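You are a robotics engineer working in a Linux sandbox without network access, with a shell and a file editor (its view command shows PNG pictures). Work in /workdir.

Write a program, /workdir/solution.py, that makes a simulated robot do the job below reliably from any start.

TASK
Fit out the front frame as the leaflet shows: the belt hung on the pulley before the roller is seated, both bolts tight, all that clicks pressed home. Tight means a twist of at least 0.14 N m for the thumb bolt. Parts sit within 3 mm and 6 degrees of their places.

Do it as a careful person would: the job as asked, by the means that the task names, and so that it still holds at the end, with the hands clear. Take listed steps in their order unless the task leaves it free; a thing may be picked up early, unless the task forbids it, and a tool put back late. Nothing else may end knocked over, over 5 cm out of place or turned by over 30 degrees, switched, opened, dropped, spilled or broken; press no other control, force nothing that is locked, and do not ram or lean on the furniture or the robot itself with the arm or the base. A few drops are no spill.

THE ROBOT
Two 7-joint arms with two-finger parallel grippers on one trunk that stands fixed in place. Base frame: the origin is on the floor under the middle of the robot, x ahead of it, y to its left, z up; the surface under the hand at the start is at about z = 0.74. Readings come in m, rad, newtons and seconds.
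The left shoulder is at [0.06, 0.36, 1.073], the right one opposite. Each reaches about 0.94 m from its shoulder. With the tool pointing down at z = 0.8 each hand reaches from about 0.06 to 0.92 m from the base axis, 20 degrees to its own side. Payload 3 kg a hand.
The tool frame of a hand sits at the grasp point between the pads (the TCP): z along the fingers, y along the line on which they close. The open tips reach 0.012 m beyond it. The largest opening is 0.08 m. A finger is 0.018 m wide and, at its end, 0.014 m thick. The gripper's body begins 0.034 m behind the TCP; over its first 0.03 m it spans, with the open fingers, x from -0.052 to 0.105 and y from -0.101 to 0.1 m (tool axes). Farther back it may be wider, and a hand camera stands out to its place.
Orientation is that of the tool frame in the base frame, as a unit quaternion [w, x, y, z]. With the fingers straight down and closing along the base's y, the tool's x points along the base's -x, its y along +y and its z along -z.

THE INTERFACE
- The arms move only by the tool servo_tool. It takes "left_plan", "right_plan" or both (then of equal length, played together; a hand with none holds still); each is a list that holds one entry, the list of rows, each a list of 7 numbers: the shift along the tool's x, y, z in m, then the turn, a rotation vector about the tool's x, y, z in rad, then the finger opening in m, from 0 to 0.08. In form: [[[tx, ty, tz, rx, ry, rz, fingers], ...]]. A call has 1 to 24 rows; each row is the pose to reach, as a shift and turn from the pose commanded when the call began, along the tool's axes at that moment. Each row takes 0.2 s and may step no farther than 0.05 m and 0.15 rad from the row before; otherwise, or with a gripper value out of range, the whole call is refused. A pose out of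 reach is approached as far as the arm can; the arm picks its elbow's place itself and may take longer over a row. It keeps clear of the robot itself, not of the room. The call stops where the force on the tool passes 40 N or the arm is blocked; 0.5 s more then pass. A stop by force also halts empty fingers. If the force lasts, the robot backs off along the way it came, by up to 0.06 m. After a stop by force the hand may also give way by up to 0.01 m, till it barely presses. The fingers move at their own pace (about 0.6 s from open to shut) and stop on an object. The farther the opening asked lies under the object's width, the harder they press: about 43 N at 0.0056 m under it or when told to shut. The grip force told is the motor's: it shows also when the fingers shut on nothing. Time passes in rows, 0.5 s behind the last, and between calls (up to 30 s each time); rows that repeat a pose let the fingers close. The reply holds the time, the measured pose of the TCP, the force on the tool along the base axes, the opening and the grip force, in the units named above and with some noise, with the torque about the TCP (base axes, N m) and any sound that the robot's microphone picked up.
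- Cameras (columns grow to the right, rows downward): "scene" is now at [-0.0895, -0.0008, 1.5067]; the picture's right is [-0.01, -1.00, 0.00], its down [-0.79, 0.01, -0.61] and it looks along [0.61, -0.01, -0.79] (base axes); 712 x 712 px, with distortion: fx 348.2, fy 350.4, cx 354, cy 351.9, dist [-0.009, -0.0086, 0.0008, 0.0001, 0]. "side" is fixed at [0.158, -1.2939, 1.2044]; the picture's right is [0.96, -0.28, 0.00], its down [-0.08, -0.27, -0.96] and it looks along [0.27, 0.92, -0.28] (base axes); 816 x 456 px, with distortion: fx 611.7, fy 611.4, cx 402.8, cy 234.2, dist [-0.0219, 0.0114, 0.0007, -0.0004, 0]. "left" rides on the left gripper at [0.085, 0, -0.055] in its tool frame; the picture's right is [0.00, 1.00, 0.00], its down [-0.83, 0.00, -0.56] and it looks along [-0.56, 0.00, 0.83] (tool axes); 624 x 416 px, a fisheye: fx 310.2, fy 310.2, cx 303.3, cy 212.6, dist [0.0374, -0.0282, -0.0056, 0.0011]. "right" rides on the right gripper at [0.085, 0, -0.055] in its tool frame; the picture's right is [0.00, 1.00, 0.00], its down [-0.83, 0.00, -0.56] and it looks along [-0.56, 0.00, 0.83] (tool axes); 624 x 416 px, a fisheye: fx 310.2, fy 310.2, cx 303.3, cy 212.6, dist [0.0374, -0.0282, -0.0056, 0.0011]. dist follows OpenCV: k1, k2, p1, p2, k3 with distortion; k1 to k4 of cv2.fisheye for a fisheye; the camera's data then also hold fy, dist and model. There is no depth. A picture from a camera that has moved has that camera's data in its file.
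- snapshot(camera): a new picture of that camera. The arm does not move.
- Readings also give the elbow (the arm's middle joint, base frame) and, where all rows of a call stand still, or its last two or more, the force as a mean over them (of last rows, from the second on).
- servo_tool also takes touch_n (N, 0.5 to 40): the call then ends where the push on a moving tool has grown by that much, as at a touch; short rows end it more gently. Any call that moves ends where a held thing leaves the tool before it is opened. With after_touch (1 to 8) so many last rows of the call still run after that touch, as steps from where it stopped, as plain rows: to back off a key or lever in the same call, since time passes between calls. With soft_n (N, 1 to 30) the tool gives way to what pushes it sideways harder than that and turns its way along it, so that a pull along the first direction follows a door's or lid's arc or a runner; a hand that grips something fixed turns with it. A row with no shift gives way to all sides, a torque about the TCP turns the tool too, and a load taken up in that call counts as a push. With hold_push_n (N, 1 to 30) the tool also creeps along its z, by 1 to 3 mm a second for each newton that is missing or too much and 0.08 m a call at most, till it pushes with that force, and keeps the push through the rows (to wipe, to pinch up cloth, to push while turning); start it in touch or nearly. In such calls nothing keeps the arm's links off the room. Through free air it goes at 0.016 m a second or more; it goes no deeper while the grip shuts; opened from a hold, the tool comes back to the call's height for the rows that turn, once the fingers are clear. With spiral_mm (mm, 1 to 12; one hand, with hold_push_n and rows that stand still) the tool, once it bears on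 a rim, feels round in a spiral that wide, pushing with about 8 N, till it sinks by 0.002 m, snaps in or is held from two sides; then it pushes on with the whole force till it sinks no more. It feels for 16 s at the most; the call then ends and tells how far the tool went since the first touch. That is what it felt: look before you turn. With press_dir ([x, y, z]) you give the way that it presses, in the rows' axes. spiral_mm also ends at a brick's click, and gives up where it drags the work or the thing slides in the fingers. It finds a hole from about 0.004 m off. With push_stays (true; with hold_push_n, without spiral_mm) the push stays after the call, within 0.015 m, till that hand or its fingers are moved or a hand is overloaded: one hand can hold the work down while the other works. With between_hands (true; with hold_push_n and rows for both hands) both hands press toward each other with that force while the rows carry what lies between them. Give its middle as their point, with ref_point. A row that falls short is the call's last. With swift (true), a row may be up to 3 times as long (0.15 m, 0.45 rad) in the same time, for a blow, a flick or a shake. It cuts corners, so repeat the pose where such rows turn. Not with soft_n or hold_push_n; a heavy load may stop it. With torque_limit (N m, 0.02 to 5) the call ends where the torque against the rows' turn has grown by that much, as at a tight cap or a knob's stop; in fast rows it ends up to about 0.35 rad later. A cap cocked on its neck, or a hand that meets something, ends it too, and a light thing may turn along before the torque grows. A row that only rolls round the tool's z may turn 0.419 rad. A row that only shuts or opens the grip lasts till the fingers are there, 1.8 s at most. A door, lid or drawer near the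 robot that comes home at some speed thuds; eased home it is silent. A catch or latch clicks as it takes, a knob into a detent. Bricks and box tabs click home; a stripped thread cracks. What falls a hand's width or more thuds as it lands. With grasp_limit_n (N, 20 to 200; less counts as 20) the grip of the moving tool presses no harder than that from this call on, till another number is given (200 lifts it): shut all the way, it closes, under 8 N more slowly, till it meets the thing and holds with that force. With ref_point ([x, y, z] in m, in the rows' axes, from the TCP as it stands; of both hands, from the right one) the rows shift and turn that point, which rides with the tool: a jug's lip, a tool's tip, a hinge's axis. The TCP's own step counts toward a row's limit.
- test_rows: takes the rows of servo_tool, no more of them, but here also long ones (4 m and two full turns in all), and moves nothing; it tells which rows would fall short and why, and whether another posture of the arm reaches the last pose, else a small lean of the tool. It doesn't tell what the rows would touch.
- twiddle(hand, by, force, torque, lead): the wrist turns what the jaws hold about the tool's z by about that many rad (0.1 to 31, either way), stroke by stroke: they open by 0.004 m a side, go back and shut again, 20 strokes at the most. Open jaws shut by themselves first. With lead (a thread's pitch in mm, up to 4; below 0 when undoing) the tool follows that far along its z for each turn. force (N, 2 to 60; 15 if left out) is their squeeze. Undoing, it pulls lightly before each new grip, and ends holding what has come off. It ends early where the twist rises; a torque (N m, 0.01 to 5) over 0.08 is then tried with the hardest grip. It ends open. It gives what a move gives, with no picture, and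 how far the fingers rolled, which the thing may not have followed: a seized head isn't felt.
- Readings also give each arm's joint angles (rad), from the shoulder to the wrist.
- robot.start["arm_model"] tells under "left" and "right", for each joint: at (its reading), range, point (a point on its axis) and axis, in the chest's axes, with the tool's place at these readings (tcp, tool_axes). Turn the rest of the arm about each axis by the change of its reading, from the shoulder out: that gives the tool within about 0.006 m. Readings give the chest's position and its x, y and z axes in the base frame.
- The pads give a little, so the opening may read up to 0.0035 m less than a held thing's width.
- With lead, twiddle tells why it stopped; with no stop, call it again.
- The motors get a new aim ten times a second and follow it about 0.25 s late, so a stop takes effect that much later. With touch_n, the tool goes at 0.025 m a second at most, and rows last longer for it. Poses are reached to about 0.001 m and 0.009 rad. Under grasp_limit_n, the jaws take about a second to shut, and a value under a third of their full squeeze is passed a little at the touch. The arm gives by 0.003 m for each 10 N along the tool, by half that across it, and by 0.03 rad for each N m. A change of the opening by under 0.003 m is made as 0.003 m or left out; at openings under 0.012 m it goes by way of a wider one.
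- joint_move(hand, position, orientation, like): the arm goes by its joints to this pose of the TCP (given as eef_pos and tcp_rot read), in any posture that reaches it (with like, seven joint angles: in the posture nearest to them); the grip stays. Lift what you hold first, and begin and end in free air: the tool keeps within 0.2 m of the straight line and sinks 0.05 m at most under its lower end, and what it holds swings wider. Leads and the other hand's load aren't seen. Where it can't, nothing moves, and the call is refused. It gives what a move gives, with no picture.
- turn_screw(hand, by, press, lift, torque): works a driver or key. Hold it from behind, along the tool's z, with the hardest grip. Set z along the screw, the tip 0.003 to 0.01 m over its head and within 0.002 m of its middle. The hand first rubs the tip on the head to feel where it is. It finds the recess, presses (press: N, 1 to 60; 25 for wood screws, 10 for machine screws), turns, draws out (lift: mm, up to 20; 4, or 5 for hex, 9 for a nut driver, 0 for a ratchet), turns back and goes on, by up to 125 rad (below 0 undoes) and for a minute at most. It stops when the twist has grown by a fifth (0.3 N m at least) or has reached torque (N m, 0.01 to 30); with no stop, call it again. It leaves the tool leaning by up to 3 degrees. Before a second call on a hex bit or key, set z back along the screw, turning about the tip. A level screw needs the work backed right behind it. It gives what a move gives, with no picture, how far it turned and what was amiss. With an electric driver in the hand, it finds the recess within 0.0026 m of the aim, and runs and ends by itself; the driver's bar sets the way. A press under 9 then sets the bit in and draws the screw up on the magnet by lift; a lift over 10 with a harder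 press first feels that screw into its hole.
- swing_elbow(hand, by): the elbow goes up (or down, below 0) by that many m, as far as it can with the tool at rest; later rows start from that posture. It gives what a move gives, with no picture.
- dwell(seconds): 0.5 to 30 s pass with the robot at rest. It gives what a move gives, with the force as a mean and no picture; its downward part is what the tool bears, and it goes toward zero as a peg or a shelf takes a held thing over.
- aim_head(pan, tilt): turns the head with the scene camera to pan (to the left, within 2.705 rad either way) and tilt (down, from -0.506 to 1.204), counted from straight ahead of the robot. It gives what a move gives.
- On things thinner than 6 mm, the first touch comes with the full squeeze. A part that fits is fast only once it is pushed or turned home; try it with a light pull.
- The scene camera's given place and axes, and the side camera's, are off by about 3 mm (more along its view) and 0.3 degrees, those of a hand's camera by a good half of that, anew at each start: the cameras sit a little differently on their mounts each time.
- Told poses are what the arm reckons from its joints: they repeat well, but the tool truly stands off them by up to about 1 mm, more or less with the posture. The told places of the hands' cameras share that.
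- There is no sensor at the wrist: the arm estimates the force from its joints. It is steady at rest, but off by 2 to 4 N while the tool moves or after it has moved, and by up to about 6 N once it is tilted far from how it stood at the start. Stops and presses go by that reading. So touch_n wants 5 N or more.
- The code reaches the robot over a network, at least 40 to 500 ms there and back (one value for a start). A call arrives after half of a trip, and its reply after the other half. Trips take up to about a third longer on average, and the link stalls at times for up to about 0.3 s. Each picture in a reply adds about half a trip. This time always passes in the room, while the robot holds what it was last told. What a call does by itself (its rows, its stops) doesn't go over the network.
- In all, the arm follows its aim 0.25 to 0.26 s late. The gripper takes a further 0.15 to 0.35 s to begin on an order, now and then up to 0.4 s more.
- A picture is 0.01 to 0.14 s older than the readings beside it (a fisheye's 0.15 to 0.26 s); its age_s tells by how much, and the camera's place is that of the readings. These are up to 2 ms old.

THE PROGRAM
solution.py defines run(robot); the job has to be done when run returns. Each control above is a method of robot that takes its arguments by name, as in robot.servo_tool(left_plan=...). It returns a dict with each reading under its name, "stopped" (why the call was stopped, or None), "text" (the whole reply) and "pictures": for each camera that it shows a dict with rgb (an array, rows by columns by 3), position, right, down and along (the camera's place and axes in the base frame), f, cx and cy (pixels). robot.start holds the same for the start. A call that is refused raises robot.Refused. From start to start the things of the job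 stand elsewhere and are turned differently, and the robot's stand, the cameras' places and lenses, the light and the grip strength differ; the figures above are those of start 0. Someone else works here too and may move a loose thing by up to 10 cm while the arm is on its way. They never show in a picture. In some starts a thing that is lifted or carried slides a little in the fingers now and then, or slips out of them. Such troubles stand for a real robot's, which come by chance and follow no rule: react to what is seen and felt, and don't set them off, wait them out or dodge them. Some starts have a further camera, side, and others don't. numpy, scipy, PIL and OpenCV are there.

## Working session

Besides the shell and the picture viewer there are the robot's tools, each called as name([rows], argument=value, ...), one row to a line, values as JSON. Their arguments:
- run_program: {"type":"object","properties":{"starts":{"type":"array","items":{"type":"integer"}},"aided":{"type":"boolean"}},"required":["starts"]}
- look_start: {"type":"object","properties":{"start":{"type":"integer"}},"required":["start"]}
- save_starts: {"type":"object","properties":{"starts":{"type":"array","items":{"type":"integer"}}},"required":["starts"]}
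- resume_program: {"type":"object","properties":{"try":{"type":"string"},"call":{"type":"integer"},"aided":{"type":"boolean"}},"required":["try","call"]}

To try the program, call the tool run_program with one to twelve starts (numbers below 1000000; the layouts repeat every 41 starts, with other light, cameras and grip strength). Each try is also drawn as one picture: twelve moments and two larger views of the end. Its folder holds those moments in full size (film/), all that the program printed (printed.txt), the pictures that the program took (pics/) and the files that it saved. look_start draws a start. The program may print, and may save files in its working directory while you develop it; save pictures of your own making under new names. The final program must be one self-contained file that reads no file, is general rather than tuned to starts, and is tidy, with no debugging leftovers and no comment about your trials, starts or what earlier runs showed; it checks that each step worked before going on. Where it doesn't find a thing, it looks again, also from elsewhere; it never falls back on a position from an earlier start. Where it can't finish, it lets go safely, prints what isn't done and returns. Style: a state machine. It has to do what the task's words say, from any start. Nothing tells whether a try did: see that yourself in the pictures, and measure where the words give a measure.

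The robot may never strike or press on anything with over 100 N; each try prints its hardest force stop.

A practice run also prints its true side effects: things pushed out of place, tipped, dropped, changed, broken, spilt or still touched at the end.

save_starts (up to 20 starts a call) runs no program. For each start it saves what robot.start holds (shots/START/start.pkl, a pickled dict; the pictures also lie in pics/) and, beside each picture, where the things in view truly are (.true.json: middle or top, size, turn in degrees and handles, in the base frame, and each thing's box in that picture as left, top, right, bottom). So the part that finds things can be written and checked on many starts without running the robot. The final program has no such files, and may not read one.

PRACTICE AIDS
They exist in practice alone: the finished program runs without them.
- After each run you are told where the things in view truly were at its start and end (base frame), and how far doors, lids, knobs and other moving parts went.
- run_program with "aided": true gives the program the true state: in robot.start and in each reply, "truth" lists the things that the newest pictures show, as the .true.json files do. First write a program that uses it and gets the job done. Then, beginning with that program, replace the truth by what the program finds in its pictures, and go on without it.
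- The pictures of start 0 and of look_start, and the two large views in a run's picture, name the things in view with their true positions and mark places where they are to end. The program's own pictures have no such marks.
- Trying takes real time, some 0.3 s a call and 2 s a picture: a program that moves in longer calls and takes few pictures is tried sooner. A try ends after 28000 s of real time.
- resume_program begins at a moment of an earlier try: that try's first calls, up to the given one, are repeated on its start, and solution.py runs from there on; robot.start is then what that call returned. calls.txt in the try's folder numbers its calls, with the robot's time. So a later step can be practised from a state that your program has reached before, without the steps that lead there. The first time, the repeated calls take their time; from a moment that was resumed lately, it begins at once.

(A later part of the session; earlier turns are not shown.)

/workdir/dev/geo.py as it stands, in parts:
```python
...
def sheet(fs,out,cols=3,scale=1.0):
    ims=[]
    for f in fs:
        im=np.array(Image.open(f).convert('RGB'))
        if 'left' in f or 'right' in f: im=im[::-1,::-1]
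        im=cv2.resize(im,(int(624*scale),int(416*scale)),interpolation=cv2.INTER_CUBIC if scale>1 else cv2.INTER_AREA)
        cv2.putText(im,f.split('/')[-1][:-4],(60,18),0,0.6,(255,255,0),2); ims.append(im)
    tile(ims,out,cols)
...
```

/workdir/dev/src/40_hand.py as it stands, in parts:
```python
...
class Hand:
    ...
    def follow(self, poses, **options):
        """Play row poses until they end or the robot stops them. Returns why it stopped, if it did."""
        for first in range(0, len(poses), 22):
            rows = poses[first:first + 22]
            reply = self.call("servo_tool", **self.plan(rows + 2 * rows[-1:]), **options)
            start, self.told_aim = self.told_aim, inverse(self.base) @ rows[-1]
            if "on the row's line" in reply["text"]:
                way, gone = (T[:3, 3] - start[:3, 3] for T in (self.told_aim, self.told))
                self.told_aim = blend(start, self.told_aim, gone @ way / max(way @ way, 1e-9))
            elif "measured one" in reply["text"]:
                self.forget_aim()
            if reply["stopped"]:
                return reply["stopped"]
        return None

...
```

run_program(starts=[1,4], aided=true)

```text
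start 1: the program ran to its end; ended at 574 s after 229 calls; force stops 0; side effects: none; picture: runs/011_start1/film.png
truly, at the start (base frame, m): drive roller middle [0.313, -0.015, 0.813], turned -90.0 degrees; ribbed belt middle [0.319, -0.423, 0.744], turned -81.0 degrees; frame wheel middle [0.44, 0.39, 0.769], turned -90.0 degrees; motor pad middle [0.608, 0.353, 0.749], turned -114.0 degrees; frame wheel middle [0.44, -0.42, 0.769], turned -90.0 degrees; motor pad middle [0.642, -0.425, 0.749], turned -117.0 degrees; finned power module middle [0.31, 0.373, 0.755], turned -93.0 degrees; capacitor middle [0.373, 0.358, 0.758], turned -92.0 degrees; cord grommet middle [0.35, 0.251, 0.751], turned 34.0 degrees; wheel hood middle [0.452, 0.305, 0.754], turned -101.0 degrees; deck cushion middle [0.549, 0.284, 0.747], turned -88.0 degrees; corner bumper middle [0.599, 0.272, 0.75], turned -60.0 degrees; thumb bolt middle [0.525, 0.39, 0.763], turned -90.0 degrees; wheel hood middle [0.452, -0.349, 0.754], turned -103.0 degrees; deck cushion middle [0.433, -0.281, 0.747], turned -85.0 degrees; corner bumper middle [0.63, -0.318, 0.75], turned -76.0 degrees
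truly, at the end (base frame, m): drive roller middle [0.313, -0.015, 0.813], turned -90.0 degrees; ribbed belt middle [0.319, -0.423, 0.744], turned -81.0 degrees; frame wheel middle [0.541, 0.226, 0.785], turned -90.0 degrees; motor pad middle [0.608, 0.353, 0.749], turned -114.0 degrees; frame wheel middle [0.54, -0.255, 0.785], turned -90.0 degrees; motor pad middle [0.642, -0.425, 0.749], turned -117.0 degrees; finned power module middle [0.31, 0.373, 0.755], turned -93.0 degrees; capacitor middle [0.373, 0.358, 0.758], turned -92.0 degrees; cord grommet middle [0.597, -0.028, 0.821], turned 86.0 degrees; wheel hood middle [0.54, 0.226, 0.804], turned -90.0 degrees; deck cushion middle [0.549, 0.284, 0.747], turned -88.0 degrees; corner bumper middle [0.599, 0.272, 0.75], turned -60.0 degrees; thumb bolt middle [0.525, 0.39, 0.763], turned -90.0 degrees; wheel hood middle [0.54, -0.256, 0.804], turned -90.0 degrees; deck cushion middle [0.433, -0.281, 0.747], turned -85.0 degrees; corner bumper middle [0.63, -0.318, 0.75], turned -76.0 degrees
[227] belt, choose: no way to take it
[227] belt, choose: no way to take it
[227] belt, choose: no way to take it
[227] belt, choose: no way to take it
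[227] belt, choose: no way to take it
[227] belt, choose: no way to take it
[227] belt, choose: no way to take it
[227] belt, choose: no way to take it
[229] Not done: ['power module', 'capacitor', 'motor pad', 'motor pad', 'belt', 'roller', 'thumb bolt', 'thumb bolt', 'bumper', 'cushion', 'bumper', 'cushion']
calls 229 clock 574.2 wall 392 cpu 41

start 4: the program ran to its end; ended at 327 s after 116 calls; force stops 0; side effects: none; picture: runs/011_start4/film.png
truly, at the start (base frame, m): drive roller middle [0.313, -0.015, 0.813], turned -90.0 degrees; ribbed belt middle [0.305, -0.385, 0.744], turned -86.0 degrees; frame wheel middle [0.44, 0.39, 0.769], turned -90.0 degrees; motor pad middle [0.576, 0.354, 0.749], turned -126.0 degrees; frame wheel middle [0.44, -0.42, 0.769], turned -90.0 degrees; motor pad middle [0.584, -0.398, 0.749], turned -83.0 degrees; finned power module middle [0.307, 0.357, 0.755], turned -95.0 degrees; capacitor middle [0.372, 0.39, 0.758], turned -100.0 degrees; cord grommet middle [0.386, 0.292, 0.751], turned -15.0 degrees; wheel hood middle [0.45, 0.322, 0.754], turned -90.0 degrees; deck cushion middle [0.484, 0.25, 0.747], turned -54.0 degrees; corner bumper middle [0.607, 0.289, 0.75], turned -69.0 degrees; thumb bolt middle [0.525, 0.39, 0.763], turned -90.0 degrees; wheel hood middle [0.453, -0.344, 0.754], turned -109.0 degrees; deck cushion middle [0.515, -0.284, 0.747], turned -53.0 degrees; corner bumper middle [0.671, -0.356, 0.75], turned -109.0 degrees
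truly, at the end (base frame, m): drive roller middle [0.313, -0.015, 0.813], turned -90.0 degrees; ribbed belt middle [0.305, -0.385, 0.744], turned -86.0 degrees; frame wheel middle [0.44, 0.39, 0.769], turned -90.0 degrees; motor pad middle [0.576, 0.354, 0.749], turned -126.0 degrees; frame wheel middle [0.44, -0.42, 0.769], turned -90.0 degrees; motor pad middle [0.584, -0.398, 0.749], turned -83.0 degrees; finned power module middle [0.307, 0.357, 0.755], turned -95.0 degrees; capacitor middle [0.372, 0.39, 0.758], turned -100.0 degrees; cord grommet middle [0.6, -0.015, 0.809], turned -90.0 degrees; wheel hood middle [0.45, 0.322, 0.754], turned -90.0 degrees; deck cushion middle [0.484, 0.25, 0.747], turned -54.0 degrees; corner bumper middle [0.607, 0.289, 0.75], turned -69.0 degrees; thumb bolt middle [0.525, 0.39, 0.763], turned -90.0 degrees; wheel hood middle [0.453, -0.344, 0.754], turned -109.0 degrees; deck cushion middle [0.515, -0.284, 0.747], turned -53.0 degrees; corner bumper middle [0.671, -0.356, 0.75], turned -109.0 degrees
[113] switch, choose: no way to take it
[113] switch, choose: no way to take it
[113] switch, choose: no way to take it
[113] switch, choose: no way to take it
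[113] switch, choose: no way to take it
[113] switch, choose: no way to take it
[113] switch, choose: no way to take it
[113] switch, choose: no way to take it
[116] Not done: ['power module', 'capacitor', 'motor pad', 'motor pad', 'switch', 'wheel', 'wheel', 'hood', 'hood', 'belt', 'roller', 'thumb bolt', 'thumb bolt', 'bum
calls 116 clock 327.2 wall 356 cpu 162
```

```bash
cd /workdir; grep -v "match " runs/011_start1/log.txt | sed 's/servo_tool //; s/stopped in row//' | cut -c1-200 | awk 'NR<=190'
```

```text
== ORIENT power module after #0 try 0 cpu 0 wall 0
   #1 left rows=14 t=4 p=[77.1, 502.1, 352.8] F=[0, 0, -2] w=80.0 g=0 
   #2 right rows=14 t=8 p=[76.7, -478.0, 352.8] F=[-1, 2, 0] w=80.0 g=0 
   #3 snapshot scene  
      TRUE finned power module [-190.0, 388.0, 15.0] yaw -93.00 tilt 0 [0.74, 0.77]
  frame [501.7, -11.4, 739.9, 0.0, -0.0, 0.3] 1.03 leaflet [193.0, 121.5, 0.0, 2.6, 29.9, -9.8]
== SEARCH power module after #3 try 0 cpu 4 wall 9
   #4 test_rows left rows=3 every row is in reach
   #5 left rows=17 t=15 p=[-75.7, 226.3, 165.0] F=[2, -2, -2] w=80.0 g=0 
   #6 snapshot left  
      TRUE finned power module [-190.0, 388.0, 15.0] yaw -93.00 tilt 0 [0.74, 0.77]
  search 1 0.75 ['power module', 'capacitor', 'motor pad', 'motor pad', 'sensor']
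   #7 test_rows right rows=4 every row is in reach
   #8 left rows=17 t=20 p=[81.4, 505.6, 353.7] F=[2, 0, -1] w=80.0 g=0 
   #9 right rows=21 t=25 p=[-27.9, -284.1, 163.6] F=[0, -1, 2] w=80.0 g=0 
   #10 snapshot right  
      TRUE finned power module [-190.0, 388.0, 15.0] yaw -93.00 tilt 0 [0.74, 0.77]
  search 2 0.50 ['power module', 'capacitor', 'motor pad', 'motor pad', 'sensor']
   #11 test_rows left rows=3 every row is in reach
   #12 right rows=21 t=31 p=[79.5, -473.6, 352.9] F=[-2, -1, 0] w=80.0 g=0 
   #13 left rows=17 t=35 p=[108.7, 187.9, 165.0] F=[0, 0, -2] w=80.0 g=0 
   #14 snapshot left  
      TRUE finned power module [-190.0, 388.0, 15.0] yaw -93.00 tilt 0 [0.74, 0.77]
  search 3 0.37 ['power module', 'capacitor', 'motor pad', 'motor pad', 'sensor']
   #15 test_rows right rows=3 every row is in reach
   #16 left rows=17 t=40 p=[80.2, 506.7, 353.8] F=[1, -1, -2] w=80.0 g=0 
   #17 right rows=16 t=44 p=[108.6, -187.6, 163.7] F=[0, -1, 2] w=80.0 g=0 
   #18 snapshot right  
      TRUE finned power module [-190.0, 388.0, 15.0] yaw -93.00 tilt 0 [0.74, 0.77]
  search 4 0.28 ['power module', 'capacitor', 'motor pad', 'motor pad', 'sensor']
   #19 test_rows left rows=4 every row is in reach
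   #20 right rows=16 t=48 p=[79.2, -473.7, 353.1] F=[0, 0, 0] w=80.0 g=0 
   #21 left rows=23 t=54 p=[-244.8, 113.6, 195.2] F=[0, 0, -1] w=80.0 g=0 
   #22 snapshot left  
      TRUE finned power module [-190.0, 388.0, 15.0] yaw -93.00 tilt 0 [0.74, 0.77]
  search 5 0.23 ['power module', 'capacitor', 'motor pad', 'motor pad', 'sensor']
   #23 test_rows left rows=3 every row is in reach
   #24 left rows=21 t=59 p=[69.0, 391.5, 164.8] F=[0, -2, -1] w=80.0 g=0 
   #25 snapshot left  
      TRUE finned power module [-190.0, 388.0, 15.0] yaw -93.00 tilt 0 [0.74, 0.77]
  search 6 0.20 ['power module', 'capacitor', 'motor pad', 'motor pad', 'sensor']
   #26 test_rows right rows=3 every row is in reach
   #27 left rows=21 t=65 p=[79.4, 506.6, 353.2] F=[-2, 0, -2] w=80.0 g=0 
   #28 right rows=17 t=69 p=[-75.9, -225.6, 163.8] F=[0, 0, 1] w=80.0 g=0 
   #29 snapshot right  
      TRUE finned power module [-190.0, 388.0, 15.0] yaw -93.00 tilt 0 [0.74, 0.77]
  search 7 0.17 ['power module', 'capacitor', 'motor pad', 'motor pad', 'sensor']
   #30 test_rows left rows=4 left hand would fall short: row 3, 4 (row 3: the arm would meet the other arm; short by 0.083 m and 1.1 rad; another posture of the arm reaches the last pose)
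   #31 test_rows right rows=5 every row is in reach
   #32 right rows=24 t=84 p=[72.2, -142.5, 163.9] F=[-2, -1, 1] w=80.0 g=0 
   #33 right rows=11 t=87 p=[117.2, -111.5, 164.0] F=[-2, -1, 0] w=80.0 g=0 
   #34 snapshot right  
      TRUE finned power module [-190.0, 388.0, 15.0] yaw -93.00 tilt 0 [0.74, 0.77]
  search 8 0.15 ['power module']
== CHOOSE sensor after #34 try 0 cpu 23 wall 71
== APPROACH sensor after #34 try 1 cpu 24 wall 71 | right cost 13.02 piece [-150.8, -265.5, 0.0, 0.0, -0.0, 31.4] hold [-0.0, -6.7, 36.0, 27.4, -27.4, 86.9] open 24.00 way 2 
   #35 right rows=19 t=96 p=[-147.2, -270.7, 106.0] F=[0, 1, 2] w=80.0 g=0 
   #36 snapshot right  
  hover [0.2, -0.3, -0.1, 0.0, 0.0, -0.8] 1.80 1.00
== GRASP sensor after #36 try 1 cpu 24 wall 76
   #37 right rows=5 t=98 p=[-147.1, -270.8, 104.8] F=[0, 0, 2] w=23.9 g=0 
   #38 right rows=4 touch_n=8 t=100 p=[-146.6, -270.9, 105.3] F=[-1, 0, 2] w=23.9 g=0 
   #39 right rows=18 touch_n=8 t=104 p=[-146.7, -271.5, 36.2] F=[-2, -1, 2] w=23.9 g=0 
   #40 right rows=6 t=106 p=[-146.8, -271.5, 36.2] F=[-2, -1, 2] w=11.3 g=33 
   #41 right rows=11 t=109 p=[-147.2, -271.2, 105.8] F=[-2, 0, -2] w=11.3 g=33 
== CARRY sensor after #41 try 1 cpu 24 wall 83
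   #42 right rows=19 t=113 p=[15.9, -172.7, 98.5] F=[-1, 0, 3] w=11.3 g=32 
   #43 snapshot right  
held 1.69 0.54 [-0.4, -0.4, 0.2, -0.1, -0.3, 0.2] 1.70 0.51 [-3.6, -0.4, 2.7, -0.2, 13.5, 0.3]
== INSERT sensor after #43 try 1 cpu 25 wall 87
   #44 right rows=4 t=115 p=[16.0, -173.1, 92.6] F=[-1, 1, 2] w=11.3 g=33 
   #45 right rows=17 touch_n=8 t=118 p=[16.2, -173.6, 71.7] F=[-2, 0, 2] w=11.3 g=33  14 (right hand): TOUCH
  high 1.82
   #46 right rows=23 touch_n=27 t=121 p=[15.8, -173.6, 70.5] F=[-2, 0, 2] w=11.3 g=33 heard: snap |  12 (right hand): TOUCH
  high 0.62
== RELEASE sensor after #46 try 1 cpu 25 wall 93
   #47 right rows=5 t=123 p=[15.8, -173.5, 70.6] F=[-2, 0, 2] w=18.3 g=0 
   #48 right rows=9 t=126 p=[15.7, -173.1, 119.9] F=[-1, 0, 0] w=18.3 g=0 
== INSPECT sensor after #48 try 1 cpu 25 wall 95
   #49 snapshot right  
  inspect [0.0, -0.5, 0.1, 0.0, 0.0, -0.2] 1.85 0.60
== PRESS sensor after #49 try 1 cpu 25 wall 96
   #50 right rows=13 t=129 p=[16.5, -166.9, 108.6] F=[-2, -1, 0] w=0.0 g=24 
   #51 right rows=16 touch_n=8 t=133 p=[16.1, -166.2, 87.4] F=[0, 0, 2] w=0.0 g=24  13 (right hand): TOUCH
  top -0.59
   #52 right rows=23 touch_n=27 t=136 p=[16.4, -165.9, 87.4] F=[-1, 0, 4] w=0.0 g=24  13 (right hand): TOUCH
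  top -0.59
   #53 right rows=4 t=137 p=[15.5, -166.1, 126.5] F=[-2, -1, 0] w=0.0 g=23 
== ADVANCE sensor after #53 try 1 cpu 25 wall 102
== CHOOSE breaker after #53 try 0 cpu 25 wall 102
== APPROACH breaker after #53 try 1 cpu 26 wall 103 | left cost 1.70 piece [-188.0, -271.3, -0.0, 0.0, 0.0, -0.0] hold [1.0, 0.0, 23.4, 0.0, 20.0, 0.0] open 28.00 way 2 
   #54 right rows=20 t=143 p=[79.8, -475.3, 350.9] F=[0, 0, 1] w=0.0 g=24 
   #55 left rows=24 t=148 p=[-28.1, -142.5, 147.7] F=[-1, 0, 0] w=80.0 g=0 
   #56 left rows=10 t=151 p=[-188.1, -272.2, 93.3] F=[0, 0, -1] w=80.0 g=0 
   #57 snapshot left  
  hover [-0.5, -0.5, -0.0, 0.0, -0.0, 0.0] 1.42 1.00
== GRASP breaker after #57 try 1 cpu 26 wall 110
   #58 left rows=5 t=153 p=[-187.5, -272.3, 93.3] F=[0, 0, -1] w=28.1 g=0 
   #59 left rows=4 touch_n=8 t=155 p=[-188.5, -272.3, 93.2] F=[0, 0, -1] w=28.1 g=0 
   #60 left rows=18 touch_n=8 t=159 p=[-189.1, -272.5, 23.8] F=[2, 0, -1] w=28.1 g=0 
   #61 left rows=6 t=161 p=[-189.0, -272.5, 23.7] F=[2, 0, -1] w=14.7 g=33 
   #62 left rows=11 t=164 p=[-188.8, -273.2, 93.1] F=[0, 0, -1] w=14.7 g=33 
== CARRY breaker after #62 try 1 cpu 26 wall 116
   #63 left rows=24 t=170 p=[99.3, 58.7, 134.2] F=[0, 1, -2] w=14.7 g=33 
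   #64 left rows=4 t=172 p=[99.5, 59.3, 113.1] F=[0, -1, -1] w=14.7 g=33 
   #65 snapshot left  
held 1.51 0.49 [-0.3, -0.1, -0.1, -0.1, 0.2, -0.1] 1.52 0.53 [-0.4, -0.1, 0.0, -0.2, 0.5, -0.1]
== INSERT breaker after #65 try 1 cpu 26 wall 123
   #66 left rows=4 t=173 p=[99.3, 59.1, 107.1] F=[1, 1, 0] w=14.7 g=33 
   #67 left rows=12 touch_n=8 t=176 p=[100.2, 59.3, 95.0] F=[0, 0, 0] w=14.7 g=32  10 (left hand): TOUCH
  high 1.69
   #68 left rows=23 touch_n=27 t=180 p=[100.3, 59.1, 92.6] F=[1, 0, -1] w=14.7 g=33 heard: snap |  16 (left hand): TOUCH
  high -0.71
== RELEASE breaker after #68 try 1 cpu 26 wall 129
   #69 left rows=5 t=182 p=[100.3, 59.1, 92.5] F=[1, 0, -1] w=21.8 g=0 
   #70 left rows=9 t=184 p=[99.6, 58.6, 142.3] F=[0, 0, -1] w=21.8 g=0 
== INSPECT breaker after #70 try 1 cpu 26 wall 131
   #71 snapshot left  
  inspect [-0.2, 0.2, 0.0, 0.0, -0.0, -0.0] 1.66 0.84
== PRESS breaker after #71 try 1 cpu 26 wall 132
   #72 left rows=11 t=187 p=[100.0, 59.3, 117.3] F=[1, 1, -1] w=0.0 g=26 
   #73 left rows=12 touch_n=8 t=190 p=[100.2, 59.7, 107.4] F=[0, 0, -1] w=0.0 g=26  9 (left hand): TOUCH
  top 1.40
   #74 left rows=23 touch_n=27 t=193 p=[100.0, 59.3, 107.4] F=[0, 1, 1] w=0.0 g=26  14 (left hand): TOUCH
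  top 1.40
   #75 left rows=4 t=195 p=[99.9, 59.8, 146.5] F=[0, 0, -2] w=0.0 g=25 
== ADVANCE breaker after #75 try 1 cpu 26 wall 137
== CHOOSE cord grommet after #75 try 0 cpu 26 wall 137
== APPROACH cord grommet after #75 try 1 cpu 27 wall 138 | right cost 4.82 piece [-150.4, 265.7, -0.1, -0.0, 0.0, 123.6] hold [1.5, 0.0, 28.4, 0.0, 30.0, 0.0] open 30.00 way 2 
   #76 left rows=20 t=200 p=[78.9, 507.1, 351.8] F=[0, -1, 0] w=0.0 g=26 
   #77 right rows=24 t=206 p=[-54.7, 185.6, 130.7] F=[-2, -2, 1] w=80.0 g=0 
   #78 right rows=8 t=208 p=[-152.8, 265.8, 96.1] F=[0, -2, 2] w=80.0 g=0 
   #79 snapshot right  
      TRUE cord grommet [-150.0, 266.0, 11.0] yaw 34.00 tilt 0 [0.74, 0.762]
  hover [-0.4, -0.6, -0.0, -0.0, 0.0, 0.4] 1.65 1.00
== GRASP cord grommet after #79 try 1 cpu 27 wall 145
   #80 right rows=5 t=211 p=[-153.6, 265.8, 95.7] F=[0, -2, 2] w=29.6 g=0 
   #81 right rows=4 touch_n=8 t=212 p=[-151.4, 265.5, 97.2] F=[-1, -2, 1] w=29.6 g=0 
   #82 right rows=18 touch_n=8 t=216 p=[-151.3, 266.0, 26.5] F=[-1, -1, 3] w=29.6 g=0 
   #83 right rows=6 t=218 p=[-151.3, 266.0, 26.5] F=[-1, -1, 3] w=16.4 g=33 
   #84 right rows=11 t=221 p=[-151.9, 265.5, 97.0] F=[0, 0, -1] w=16.4 g=33 
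== CARRY cord grommet after #84 try 1 cpu 27 wall 152
   #85 right rows=23 t=226 p=[98.0, -0.8, 110.2] F=[-1, -1, -1] w=16.4 g=34 
   #86 snapshot right  
      TRUE cord grommet [100.0, 0.0, 92.0] yaw 90.00 tilt 1 [0.821, 0.844]
held 0.77 0.47 [-0.0, -0.3, 0.9, -0.0, -0.2, 0.1] 0.97 0.53 [-3.9, -0.3, 5.9, 0.0, 14.3, -0.1]
== INSERT cord grommet after #86 try 1 cpu 27 wall 157
   #87 right rows=5 t=228 p=[100.2, -0.8, 111.5] F=[-1, -1, 0] w=16.4 g=33 
   #88 right rows=14 touch_n=8 t=230 p=[100.6, -1.0, 103.9] F=[-1, -1, 1] w=16.4 g=33  6 (right hand): TOUCH
  high 9.98
   #89 right rows=8 hold_push_n=12 spiral_mm=4 t=244 p=[98.9, -12.7, 101.3] F=[3, 4, 10] w=16.4 g=33 the right tool went since the first touch: [-0.0016, -0.0119, -0.0021]
  high 7.37
   #90 right rows=23 touch_n=27 t=247 p=[96.6, -13.4, 98.2] F=[-3, -2, 5] w=16.4 g=33  16 (right hand): TOUCH
  high 4.27
== RELEASE cord grommet after #90 try 1 cpu 27 wall 175
   #91 right rows=5 t=249 p=[96.5, -13.0, 97.8] F=[-2, -2, 1] w=24.4 g=0 
   #92 right rows=9 t=252 p=[96.1, -12.6, 147.8] F=[0, -1, -1] w=24.4 g=0 
== INSPECT cord grommet after #92 try 1 cpu 27 wall 177
   #93 snapshot right  
      TRUE cord grommet [97.0, -13.0, 81.0] yaw 86.00 tilt 0 [0.81, 0.832]
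  inspect [-5.7, -7.2, -0.0, 0.0, -0.0, 8.4] 0.68 0.84
== PRESS cord grommet after #93 try 1 cpu 28 wall 178
   #94 right rows=11 t=255 p=[100.5, 0.4, 108.2] F=[-1, 0, 1] w=0.0 g=23 
   #95 right rows=14 touch_n=8 t=257 p=[100.4, 0.2, 102.8] F=[-1, -1, 2] w=0.0 g=23  7 (right hand): TOUCH
  top 10.26
   #96 right rows=23 touch_n=27 t=261 p=[101.4, 3.9, 102.7] F=[-2, 0, 4] w=0.0 g=23  17 (right hand): TOUCH
  top 10.17
   #97 right rows=4 t=263 p=[100.6, 3.4, 141.4] F=[-1, -1, 0] w=0.0 g=24 
== ADVANCE cord grommet after #97 try 1 cpu 28 wall 184
== CHOOSE switch after #97 try 0 cpu 28 wall 184
== APPROACH switch after #97 try 1 cpu 28 wall 184 | right cost 4.92 piece [-223.2, 255.4, -0.0, -0.0, -0.0, 69.7] hold [0.0, 0.5, 22.4, -7.9, 7.9, 89.8] open 30.00 way 2 
   #98 right rows=18 t=268 p=[-223.0, 257.5, 89.9] F=[-2, -2, 2] w=80.0 g=0 
   #99 snapshot right  
  hover [0.2, -0.6, 0.0, -0.0, 0.0, 0.4] 1.61 1.00
== GRASP switch after #99 try 1 cpu 28 wall 187
   #100 right rows=5 t=270 p=[-222.9, 257.5, 89.9] F=[-1, -2, 2] w=30.4 g=0 
   #101 right rows=4 touch_n=8 t=272 p=[-223.2, 257.4, 90.9] F=[-1, -2, 1] w=30.4 g=0 
   #102 right rows=18 touch_n=8 t=276 p=[-223.0, 256.7, 20.5] F=[-1, 0, 1] w=30.4 g=0 
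   #103 right rows=6 t=278 p=[-223.0, 256.8, 20.9] F=[-1, 0, 2] w=17.0 g=33 
   #104 right rows=11 t=281 p=[-223.6, 257.1, 90.5] F=[0, 0, 0] w=17.0 g=32 
== CARRY switch after #104 try 1 cpu 28 wall 194
   #105 right rows=21 t=286 p=[100.0, 122.2, 111.1] F=[-2, 0, 1] w=17.0 g=33 
   #106 snapshot right  
held 1.20 0.54 [-0.8, -0.8, -0.3, 0.0, -0.5, -0.2] 1.37 0.54 [3.4, -0.7, -3.0, 0.3, -9.1, -0.5]
== INSERT switch after #106 try 1 cpu 29 wall 198
   #107 right rows=5 t=288 p=[99.2, 123.6, 100.9] F=[-1, 0, 2] w=17.0 g=33 
   #108 right rows=12 touch_n=8 t=289 p=[99.5, 124.3, 98.4] F=[-2, -1, 1] w=17.0 g=33  6 (right hand): TOUCH
  high 10.09
   #109 right rows=8 hold_push_n=12 spiral_mm=4 t=292 p=[99.3, 123.1, 93.3] F=[-2, -2, 3] w=17.0 g=33 the right tool went since the first touch: [-0.0001, -0.0013, -0.0052] |  8 (right hand): it sank 
  high 4.98
```

```bash
cd /workdir; cat > dev/lg.sh <<'EOF'
#!/bin/bash
# lg.sh RUN [from] [to]: brief log;  with range: full log of those calls
f=$(ls -d /workdir/runs/$1* | head -1)/log.txt
if [ -z "$2" ]; then grep -E "APPROACH|held|hover|inspect|top |high |heard|PRINT|review|REFUSED|short|limit|left the|Error" $f | sed 's/servo_tool //; s/stopped in row//; s/ after / /; s/cpu [0-9]* wall [0-9]* //; s/, /,/g; s/-0\.0\b/0/g; s/\.0\b//g' | cut -c1-170 | awk '/^  (high|top|hover|inspect)/{printf "%s;",$0;next}{printf "\n%s",$0}'; echo
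else awk -v a=$2 -v b=$3 '{if(match($0,/^   #[0-9]+/)) n=substr($0,5,RLENGTH-4)+0; if(n>=a&&n<=b) print}' $f | sed 's/servo_tool //; s/stopped in row//; s/, /,/g; s/cpu [0-9]* wall [0-9]*//' | cut -c1-${4:-230}; fi
EOF
chmod +x dev/lg.sh; dev/lg.sh 011_start1 | tail -24; dev/lg.sh 011_start4 | head -20
```

```text
  review thumb bolt [25,405.3,2.7,0,0,0] 0.64 0.76
held 0.80 0.62 [0.9,-0.1,-0.1,0,0.2,0.8] 0.82 0.62 [4.7,0.2,-10.2,-0.1,20.2,-0.4]  high 0.27;  inspect [-4.4,-0.3,0,0,0,-4.1] 0.52 1.00;  top 0.87;  top 0.97;
== APPROACH wheel #153 try 1 | right cost 0.17 piece [-59.9,-406,4.3,0,0,-0.4] hold [0,0,51,0,0,0] open 28.00 way 2   hover [-0.4,0.3,0,0,0,2] 0.63 1.00;
  review thumb bolt [24.8,-404.6,2.7,0,0,0] 0.84 0.76
== APPROACH wheel #162 try 2 | right cost 0.90 piece [-59.6,-405.1,4.3,0,0,-2.4] hold [0,0,51,0,0,0] open 28.00 way 2   hover [-0.4,-0.6,0,0,0,4.1] 0.74 1.00;
  review thumb bolt [24.8,-404.6,2.7,0,0,0] 0.86 0.76
== APPROACH wheel #170 try 3 | right cost 0.90 piece [-59.6,-405.2,4.3,0,0,-2.6] hold [0,0,51,0,0,0] open 28.00 way 2   hover [-0.4,-0.5,0,0,0,4.9] 0.83 1.00;
  review thumb bolt [24.8,-404.6,2.7,0,0,0] 0.75 0.76
held 1.24 0.61 [0.1,0,0.1,0,0,-0.5] 1.35 0.59 [-0.9,-0.4,1.3,-0.2,-5,-0.2]  high 0.21;  inspect [-3.9,0.2,0,0,0,4.2] 1.19 0.92;  top -1.14;  top -1.14;
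== APPROACH hood #188 try 1 | right cost 0.93 piece [-47.6,-333.8,0,0,0,167] hold [0,0,21,0,0,90] open 75.00 way 2   hover [0,0.3,-0.3,0,0,-0.1] 1.86 1.00;
held 1.55 0.67 [-0.5,-0.4,-0.1,-0.1,-0.3,0.3] 1.57 0.70 [-0.3,-0.6,-0.5,-0.2,1.1,0.2]  high 1.05;
   #200 right rows=23 touch_n=27 t=499 p=[39.5,-241.4,71.1] F=[0,-2,2] w=62.2 g=33 heard: snap |  14 (right hand): TOUCH  high 0.15;  inspect [-0.1,-0.3,-0.2,0,0,0.3] 1.57 1.00;  top -0.96;  top -0.96;
== APPROACH hood #207 try 1 | left cost 0.73 piece [-48.6,320,0,0,0,169.2] hold [0,0,21,0,0,90] open 75.00 way 2   hover [-0.5,0,-0.1,0,0,0.1] 1.40 1.00;
held 1.35 0.67 [0.8,0.2,0.1,0.1,0.8,-0.2] 1.39 0.67 [0.8,0.2,0,0.2,1.9,-0.1]  high 5.07;
   #220 left rows=23 touch_n=27 t=550 p=[39.9,240.3,71.6] F=[1,0,-1] w=62.2 g=33 heard: snap |  16 (left hand): TOUCH  high 0.47;  inspect [0.1,0,0,0.1,0,0.4] 0.96 1.00;  top 1.63;  top 1.53;
PRINT belt,choose: no way to take it
PRINT belt,choose: no way to take it
PRINT belt,choose: no way to take it
PRINT belt,choose: no way to take it
PRINT belt,choose: no way to take it
PRINT belt,choose: no way to take it
PRINT belt,choose: no way to take it
PRINT belt,choose: no way to take it
PRINT Not done: ['power module','capacitor','motor pad','motor pad','belt','roller','thumb bolt','thumb bolt','bumper','cushion','bumper','cushion']

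== APPROACH sensor #25 try 1 | right cost 0.56 piece [-133.3,-289.8,-0.1,0,0,160.5] hold [0,0,45,0,0,-85.5] open 26.90 way 2 aside  hover [-0.5,-0.1,0,0,0,1] 1.82 1.00;
held 1.79 0.53 [-1.2,0.2,-0.1,0.1,-0.1,-0.4] 1.83 0.50 [-1.7,0.2,0.2,0.1,0,-0.4]  inspect [0.4,-0.1,0,0,0.1,1.6] 1.82 1.00;
== APPROACH sensor #49 try 2 | right cost 0.19 piece [164.9,-416.7,0,0,0,5.4] hold [0,0,33,0,0,0] open 28.00 way 2   hover [-0.4,-0.4,0,0,0,-1] 1.79 1.00;
held 1.78 0.50 [-0.4,-0.9,0.1,0.1,0.1,-0.1] 1.78 0.50 [-1.6,-0.8,0.9,0.3,1,-0.1]  high 16.70;
   #62 right rows=8 hold_push_n=12 spiral_mm=4 t=148 p=[16.5,-164.8,68.2] F=[0,-1,3] w=15.5 g=42 the right tool went since the first touch: [0.0005,-0.0001,-0.0155] |  8   high 1.10;
   #63 right rows=23 touch_n=27 t=152 p=[16.4,-165.4,67.2] F=[-2,0,0] w=15.5 g=43 heard: snap |  14 (right hand): TOUCH  high 0.10;  inspect [0.5,0,0,0,0,0.2] 1.77 0.72;  top 0.38;  top 0.28;
== APPROACH breaker #70 try 1 | left cost 1.03 piece [-204.7,-289,0,0,0,0] hold [0.5,0,22.4,0,10,0] open 28.00 way 2   hover [0.5,1.1,0,0,0,0] 1.51 1.00;
held 0.47 0.48 [0.4,-0.2,0,0,0,0] 1.44 0.54 [2.4,-0.9,2.6,0.2,-1.1,0]  high 7.13;
   #85 left rows=8 hold_push_n=12 spiral_mm=4 t=212 p=[100.5,56,96.9] F=[2,0,0] w=14.5 g=42 the left tool went since the first touch: [0.0008,0.0002,-0.0046] |  8 (left h  high 2.44;
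   #86 left rows=23 touch_n=27 t=216 p=[100.9,55.8,95.4] F=[2,-1,0] w=14.5 g=43 heard: snap |  17 (left hand): TOUCH  high 0.94;  inspect [0,0.1,0,0,0,0] 1.62 0.81;  top 0.50;  top 0.40;
== APPROACH cord grommet #93 try 1 | left cost 1.84 piece [-114.4,307.2,0,0,0,75.4] hold [0,0,25.5,0,0,0] open 30.00 way 2   hover [-0.3,-0.2,-0.1,0,0,-0.1] 1.67 1.00;
held 0.61 0.40 [-2.2,-0.1,0.4,0,0.1,0] 0.75 0.40 [-4.8,-0.4,3.5,0,0.7,-0.1]  high 8.64;
   #105 left rows=8 hold_push_n=12 spiral_mm=4 t=268 p=[101.8,0.1,84.3] F=[1,-2,2] w=16.2 g=43 the left tool went since the first touch: [-0.0031,0.001,-0.0118] |  8 (lef  high -3.07;  high -3.07;  inspect [0.7,0.2,0,0,0,-0.1] 1.72 0.91;  top 0.01;  top -0.19;
PRINT switch,choose: no way to take it
PRINT switch,choose: no way to take it
PRINT switch,choose: no way to take it
PRINT switch,choose: no way to take it
PRINT switch,choose: no way to take it
PRINT switch,choose: no way to take it
```

```bash
cd /workdir/dev; cat > sh.py <<'EOF'
import geo,sys,glob
fs=[]
for a in sys.argv[1:]:
    if ':' in a:
        run,ns=a.split(':')
        for n in ns.split(','): fs+=glob.glob(f'/workdir/runs/{run}/pics/{int(n):03d}_*.png')
geo.sheet(fs,'/tmp/a.png',3 if len(fs)>4 else 2,0.9 if len(fs)>4 else 1.2)
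EOF
ls ../runs/011_start1/pics/*.png | xargs -n1 basename | tr '\n' ' '; grep -B3 "^held" ../runs/011_start1/log.txt | grep snapshot
```

```text
000_left.png 000_right.png 000_scene.png 000_side.png 004_scene.png 008_left.png 013_right.png 019_left.png 024_right.png 029_left.png 033_left.png 038_right.png 045_right.png 048_right.png 057_right.png 064_right.png 075_left.png 085_left.png 092_left.png 102_right.png 110_right.png 119_right.png 126_right.png 134_right.png 142_right.png 151_left.png 154_left.png 157_left.png 160_left.png 166_right.png 169_left.png 177_left.png 183_left.png 191_right.png 194_right.png 197_right.png 199_right.png 202_right.png 206_right.png 208_right.png 216_right.png 221_right.png 228_right.png 235_right.png 242_right.png 249_left.png 257_left.png 264_left.png    #43 snapshot right  
   #65 snapshot left  
   #86 snapshot right  
   #106 snapshot right  
   #144 snapshot left  
   #179 snapshot right  
   #197 snapshot right  
   #217 snapshot left  
```

```bash
cd /workdir; head -24 runs/011_start1/calls.txt | tr '\n' ';'; dev/lg.sh 011_start1 109 153 170
```

```text
1 4.3 s servo_tool;2 7.7 s servo_tool;3 7.8 s snapshot;4 11.2 s test_rows;5 15.2 s servo_tool;6 15.3 s snapshot;7 16.4 s test_rows;8 20.4 s servo_tool;9 25.2 s servo_tool;10 25.2 s snapshot;11 26.1 s test_rows;12 30.9 s servo_tool;13 34.8 s servo_tool;14 34.9 s snapshot;15 35.7 s test_rows;16 39.7 s servo_tool;17 43.5 s servo_tool;18 43.6 s snapshot;19 44.5 s test_rows;20 48.3 s servo_tool;21 53.5 s servo_tool;22 53.5 s snapshot;23 54.3 s test_rows;24 59.1 s servo_tool;   #109 right rows=8 hold_push_n=12 spiral_mm=4 t=292 p=[99.3,123.1,93.3] F=[-2,-2,3] w=17.0 g=33 the right tool went since the first touch: [-0.0001,-0.0013,-0.0052] |  
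  high 4.98
   #110 right rows=23 touch_n=27 t=296 p=[99.5,123.2,93.0] F=[-1,-3,4] w=17.0 g=33  16 (right hand): TOUCH
  high 4.69
== RELEASE switch after #110 try 1 
   #111 right rows=5 t=298 p=[99.4,123.1,93.3] F=[0,-2,1] w=24.1 g=0 
   #112 right rows=9 t=301 p=[99.3,122.7,141.5] F=[-2,0,0] w=24.1 g=0 
== INSPECT switch after #112 try 1 
   #113 snapshot right  
  inspect [0.1,0.6,0.0,0.0,-0.0,-0.7] 1.49 0.90
== PRESS switch after #113 try 1 
   #114 right rows=11 t=304 p=[100.6,120.4,113.2] F=[-1,-1,2] w=0.0 g=24 
   #115 right rows=12 touch_n=8 t=307 p=[100.5,120.3,103.7] F=[-1,-1,3] w=0.0 g=25  10 (right hand): TOUCH
  top 1.72
   #116 right rows=23 touch_n=27 t=311 p=[99.9,120.0,102.3] F=[0,0,1] w=0.0 g=25 heard: snap |  18 (right hand): TOUCH
  top 0.32
   #117 right rows=4 t=312 p=[99.7,120.1,141.7] F=[-1,-1,-1] w=0.0 g=25 
== ADVANCE switch after #117 try 1 
== CHOOSE wheel after #117 try 0 
== APPROACH wheel after #117 try 1  | left cost 0.23 piece [-60.0,405.1,4.2,0.0,0.0,3.8] hold [-0.0,0.0,51.0,0.0,-0.0,0.0] open 28.00 way 2 
   #118 right rows=24 t=318 p=[79.2,-475.3,351.4] F=[0,1,0] w=0.0 g=25 
   #119 left rows=15 t=322 p=[-59.5,404.4,124.7] F=[0,1,0] w=80.0 g=0 
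   #120 snapshot left  
      TRUE frame wheel [-60.0,405.0,29.0] yaw -90.00 tilt 0 [0.744,0.794]
      TRUE frame wheel [-60.0,-405.0,29.0] yaw -90.00 tilt 0 [0.744,0.794]
  hover [0.0,-0.7,-0.0,0.0,-0.0,-1.5] 0.78 1.00
  review thumb bolt [25.0,405.3,2.7,-0.0,0.0,-0.0] 0.54 0.77
== SEARCH wheel after #120 try 1 
   #121 test_rows left rows=3 every row is in reach
   #122 left rows=15 t=327 p=[-69.5,390.2,195.6] F=[1,1,-1] w=80.0 g=0 
   #123 snapshot left  
      TRUE frame wheel [-60.0,405.0,29.0] yaw -90.00 tilt 0 [0.744,0.794]
      TRUE frame wheel [-60.0,-405.0,29.0] yaw -90.00 tilt 0 [0.744,0.794]
  search 1 0.39 ['wheel']
   #124 test_rows left rows=3 every row is in reach
   #125 left rows=15 t=332 p=[-28.6,283.0,164.9] F=[2,3,-2] w=80.0 g=0 
   #126 snapshot left  
      TRUE frame wheel [-60.0,405.0,29.0] yaw -90.00 tilt 0 [0.744,0.794]
      TRUE frame wheel [-60.0,-405.0,29.0] yaw -90.00 tilt 0 [0.744,0.794]
  search 2 0.25 ['wheel']
   #127 test_rows left rows=4 every row is in reach
   #128 left rows=20 t=337 p=[-84.4,111.5,165.0] F=[1,2,-1] w=80.0 g=0 
   #129 snapshot left  
      TRUE frame wheel [-60.0,405.0,29.0] yaw -90.00 tilt 0 [0.744,0.794]
      TRUE frame wheel [-60.0,-405.0,29.0] yaw -90.00 tilt 0 [0.744,0.794]
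  search 3 0.21 ['wheel']
   #130 test_rows right rows=4 every row is in reach
   #131 left rows=24 t=343 p=[75.7,408.1,314.7] F=[-1,-1,-2] w=80.0 g=0 
   #132 left rows=10 t=346 p=[79.5,505.8,353.0] F=[0,1,-2] w=80.0 g=0 
   #133 right rows=21 t=351 p=[71.0,-284.6,163.4] F=[-2,-2,1] w=79.8 g=0 
   #134 snapshot right  
      TRUE frame wheel [-60.0,405.0,29.0] yaw -90.00 tilt 0 [0.744,0.794]
      TRUE frame wheel [-60.0,-405.0,29.0] yaw -90.00 tilt 0 [0.744,0.794]
  search 4 0.18 ['wheel']
  match wheel [-59.6,405.2,4.3,0.0,0.0,1.5] 1.23 1.00 True
== CHOOSE wheel after #134 try 1 
== APPROACH wheel after #134 try 2  | left cost 0.21 piece [-59.6,405.2,4.3,0.0,0.0,1.5] hold [-0.0,0.0,51.0,0.0,-0.0,0.0] open 28.00 way 2 
   #135 right rows=21 t=356 p=[79.3,-475.1,351.6] F=[-1,0,-1] w=79.8 g=0 
   #136 left rows=15 t=360 p=[-59.7,405.6,125.8] F=[1,-1,0] w=80.0 g=0 
   #137 snapshot left  
      TRUE frame wheel [-60.0,405.0,29.0] yaw -90.00 tilt 0 [0.744,0.794]
      TRUE frame wheel [-60.0,-405.0,29.0] yaw -90.00 tilt 0 [0.744,0.794]
  hover [-0.4,-0.6,0.0,0.0,0.0,0.6] 0.81 1.00
  review wheel [-59.9,404.6,4.3,0.0,0.0,2.1] 0.82 1.00
  review thumb bolt [25.0,405.3,2.7,-0.0,0.0,-0.0] 0.64 0.76
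== GRASP wheel after #137 try 2 
   #138 left rows=5 t=363 p=[-59.6,405.7,126.0] F=[1,-1,0] w=28.1 g=0 
   #139 left rows=4 touch_n=8 t=364 p=[-59.6,404.5,125.3] F=[1,-2,0] w=28.1 g=0 
   #140 left rows=18 touch_n=8 t=368 p=[-59.8,404.7,55.3] F=[0,0,0] w=28.1 g=0 
   #141 left rows=6 t=370 p=[-59.7,404.7,55.3] F=[0,0,0] w=17.2 g=33 
   #142 left rows=11 t=373 p=[-60.0,404.9,125.4] F=[0,0,-3] w=17.2 g=33 
== CARRY wheel after #142 try 2 
   #143 left rows=15 t=377 p=[40.2,240.6,97.5] F=[2,0,-2] w=17.2 g=33 
   #144 snapshot left  
      TRUE frame wheel [39.0,240.0,71.0] yaw -90.00 tilt 2 [0.786,0.837]
      TRUE frame wheel [-60.0,-405.0,29.0] yaw -90.00 tilt 0 [0.744,0.794]
held 0.80 0.62 [0.9,-0.1,-0.1,0.0,0.2,0.8] 0.82 0.62 [4.7,0.2,-10.2,-0.1,20.2,-0.4]
== INSERT wheel after #144 try 2 
   #145 left rows=4 t=379 p=[41.1,240.6,92.0] F=[1,1,-2] w=17.2 g=33 
   #146 left rows=8 touch_n=8 t=381 p=[41.0,240.9,84.1] F=[1,1,-1] w=17.2 g=33 
  high 0.27
== RELEASE wheel after #146 try 2 
   #147 left rows=5 t=383 p=[41.0,240.9,84.1] F=[1,1,-1] w=22.3 g=0 
   #148 left rows=9 t=385 p=[41.0,241.1,133.8] F=[0,0,-2] w=22.3 g=0 
== INSPECT wheel after #148 try 2 
   #149 snapshot left  
      TRUE frame wheel [40.0,241.0,45.0] yaw -90.00 tilt 6 [0.758,0.812]
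      TRUE frame wheel [-60.0,-405.0,29.0] yaw -90.00 tilt 0 [0.744,0.794]
  inspect [-4.4,-0.3,-0.0,0.0,-0.0,-4.1] 0.52 1.00
== PRESS wheel after #149 try 2 
   #150 left rows=8 t=388 p=[39.5,241.1,100.8] F=[1,0,0] w=0.0 g=24 
   #151 left rows=15 touch_n=8 t=391 p=[40.4,240.4,82.7] F=[0,1,-1] w=0.0 g=25  12 (left hand): TOUCH
  top 0.87
   #152 left rows=23 touch_n=27 t=394 p=[40.7,240.4,82.8] F=[0,2,3] w=0.0 g=25  12 (left hand): TOUCH
  top 0.97
   #153 left rows=4 t=395 p=[39.7,240.7,122.7] F=[0,1,-1] w=0.0 g=25 
== ADVANCE wheel after #153 try 2 
== CHOOSE wheel after #153 try 0 
== APPROACH wheel after #153 try 1  | right cost 0.17 piece [-59.9,-406.0,4.3,0.0,-0.0,-0.4] hold [-0.0,0.0,51.0,0.0,-0.0,0.0] open 28.00 way 2 
```

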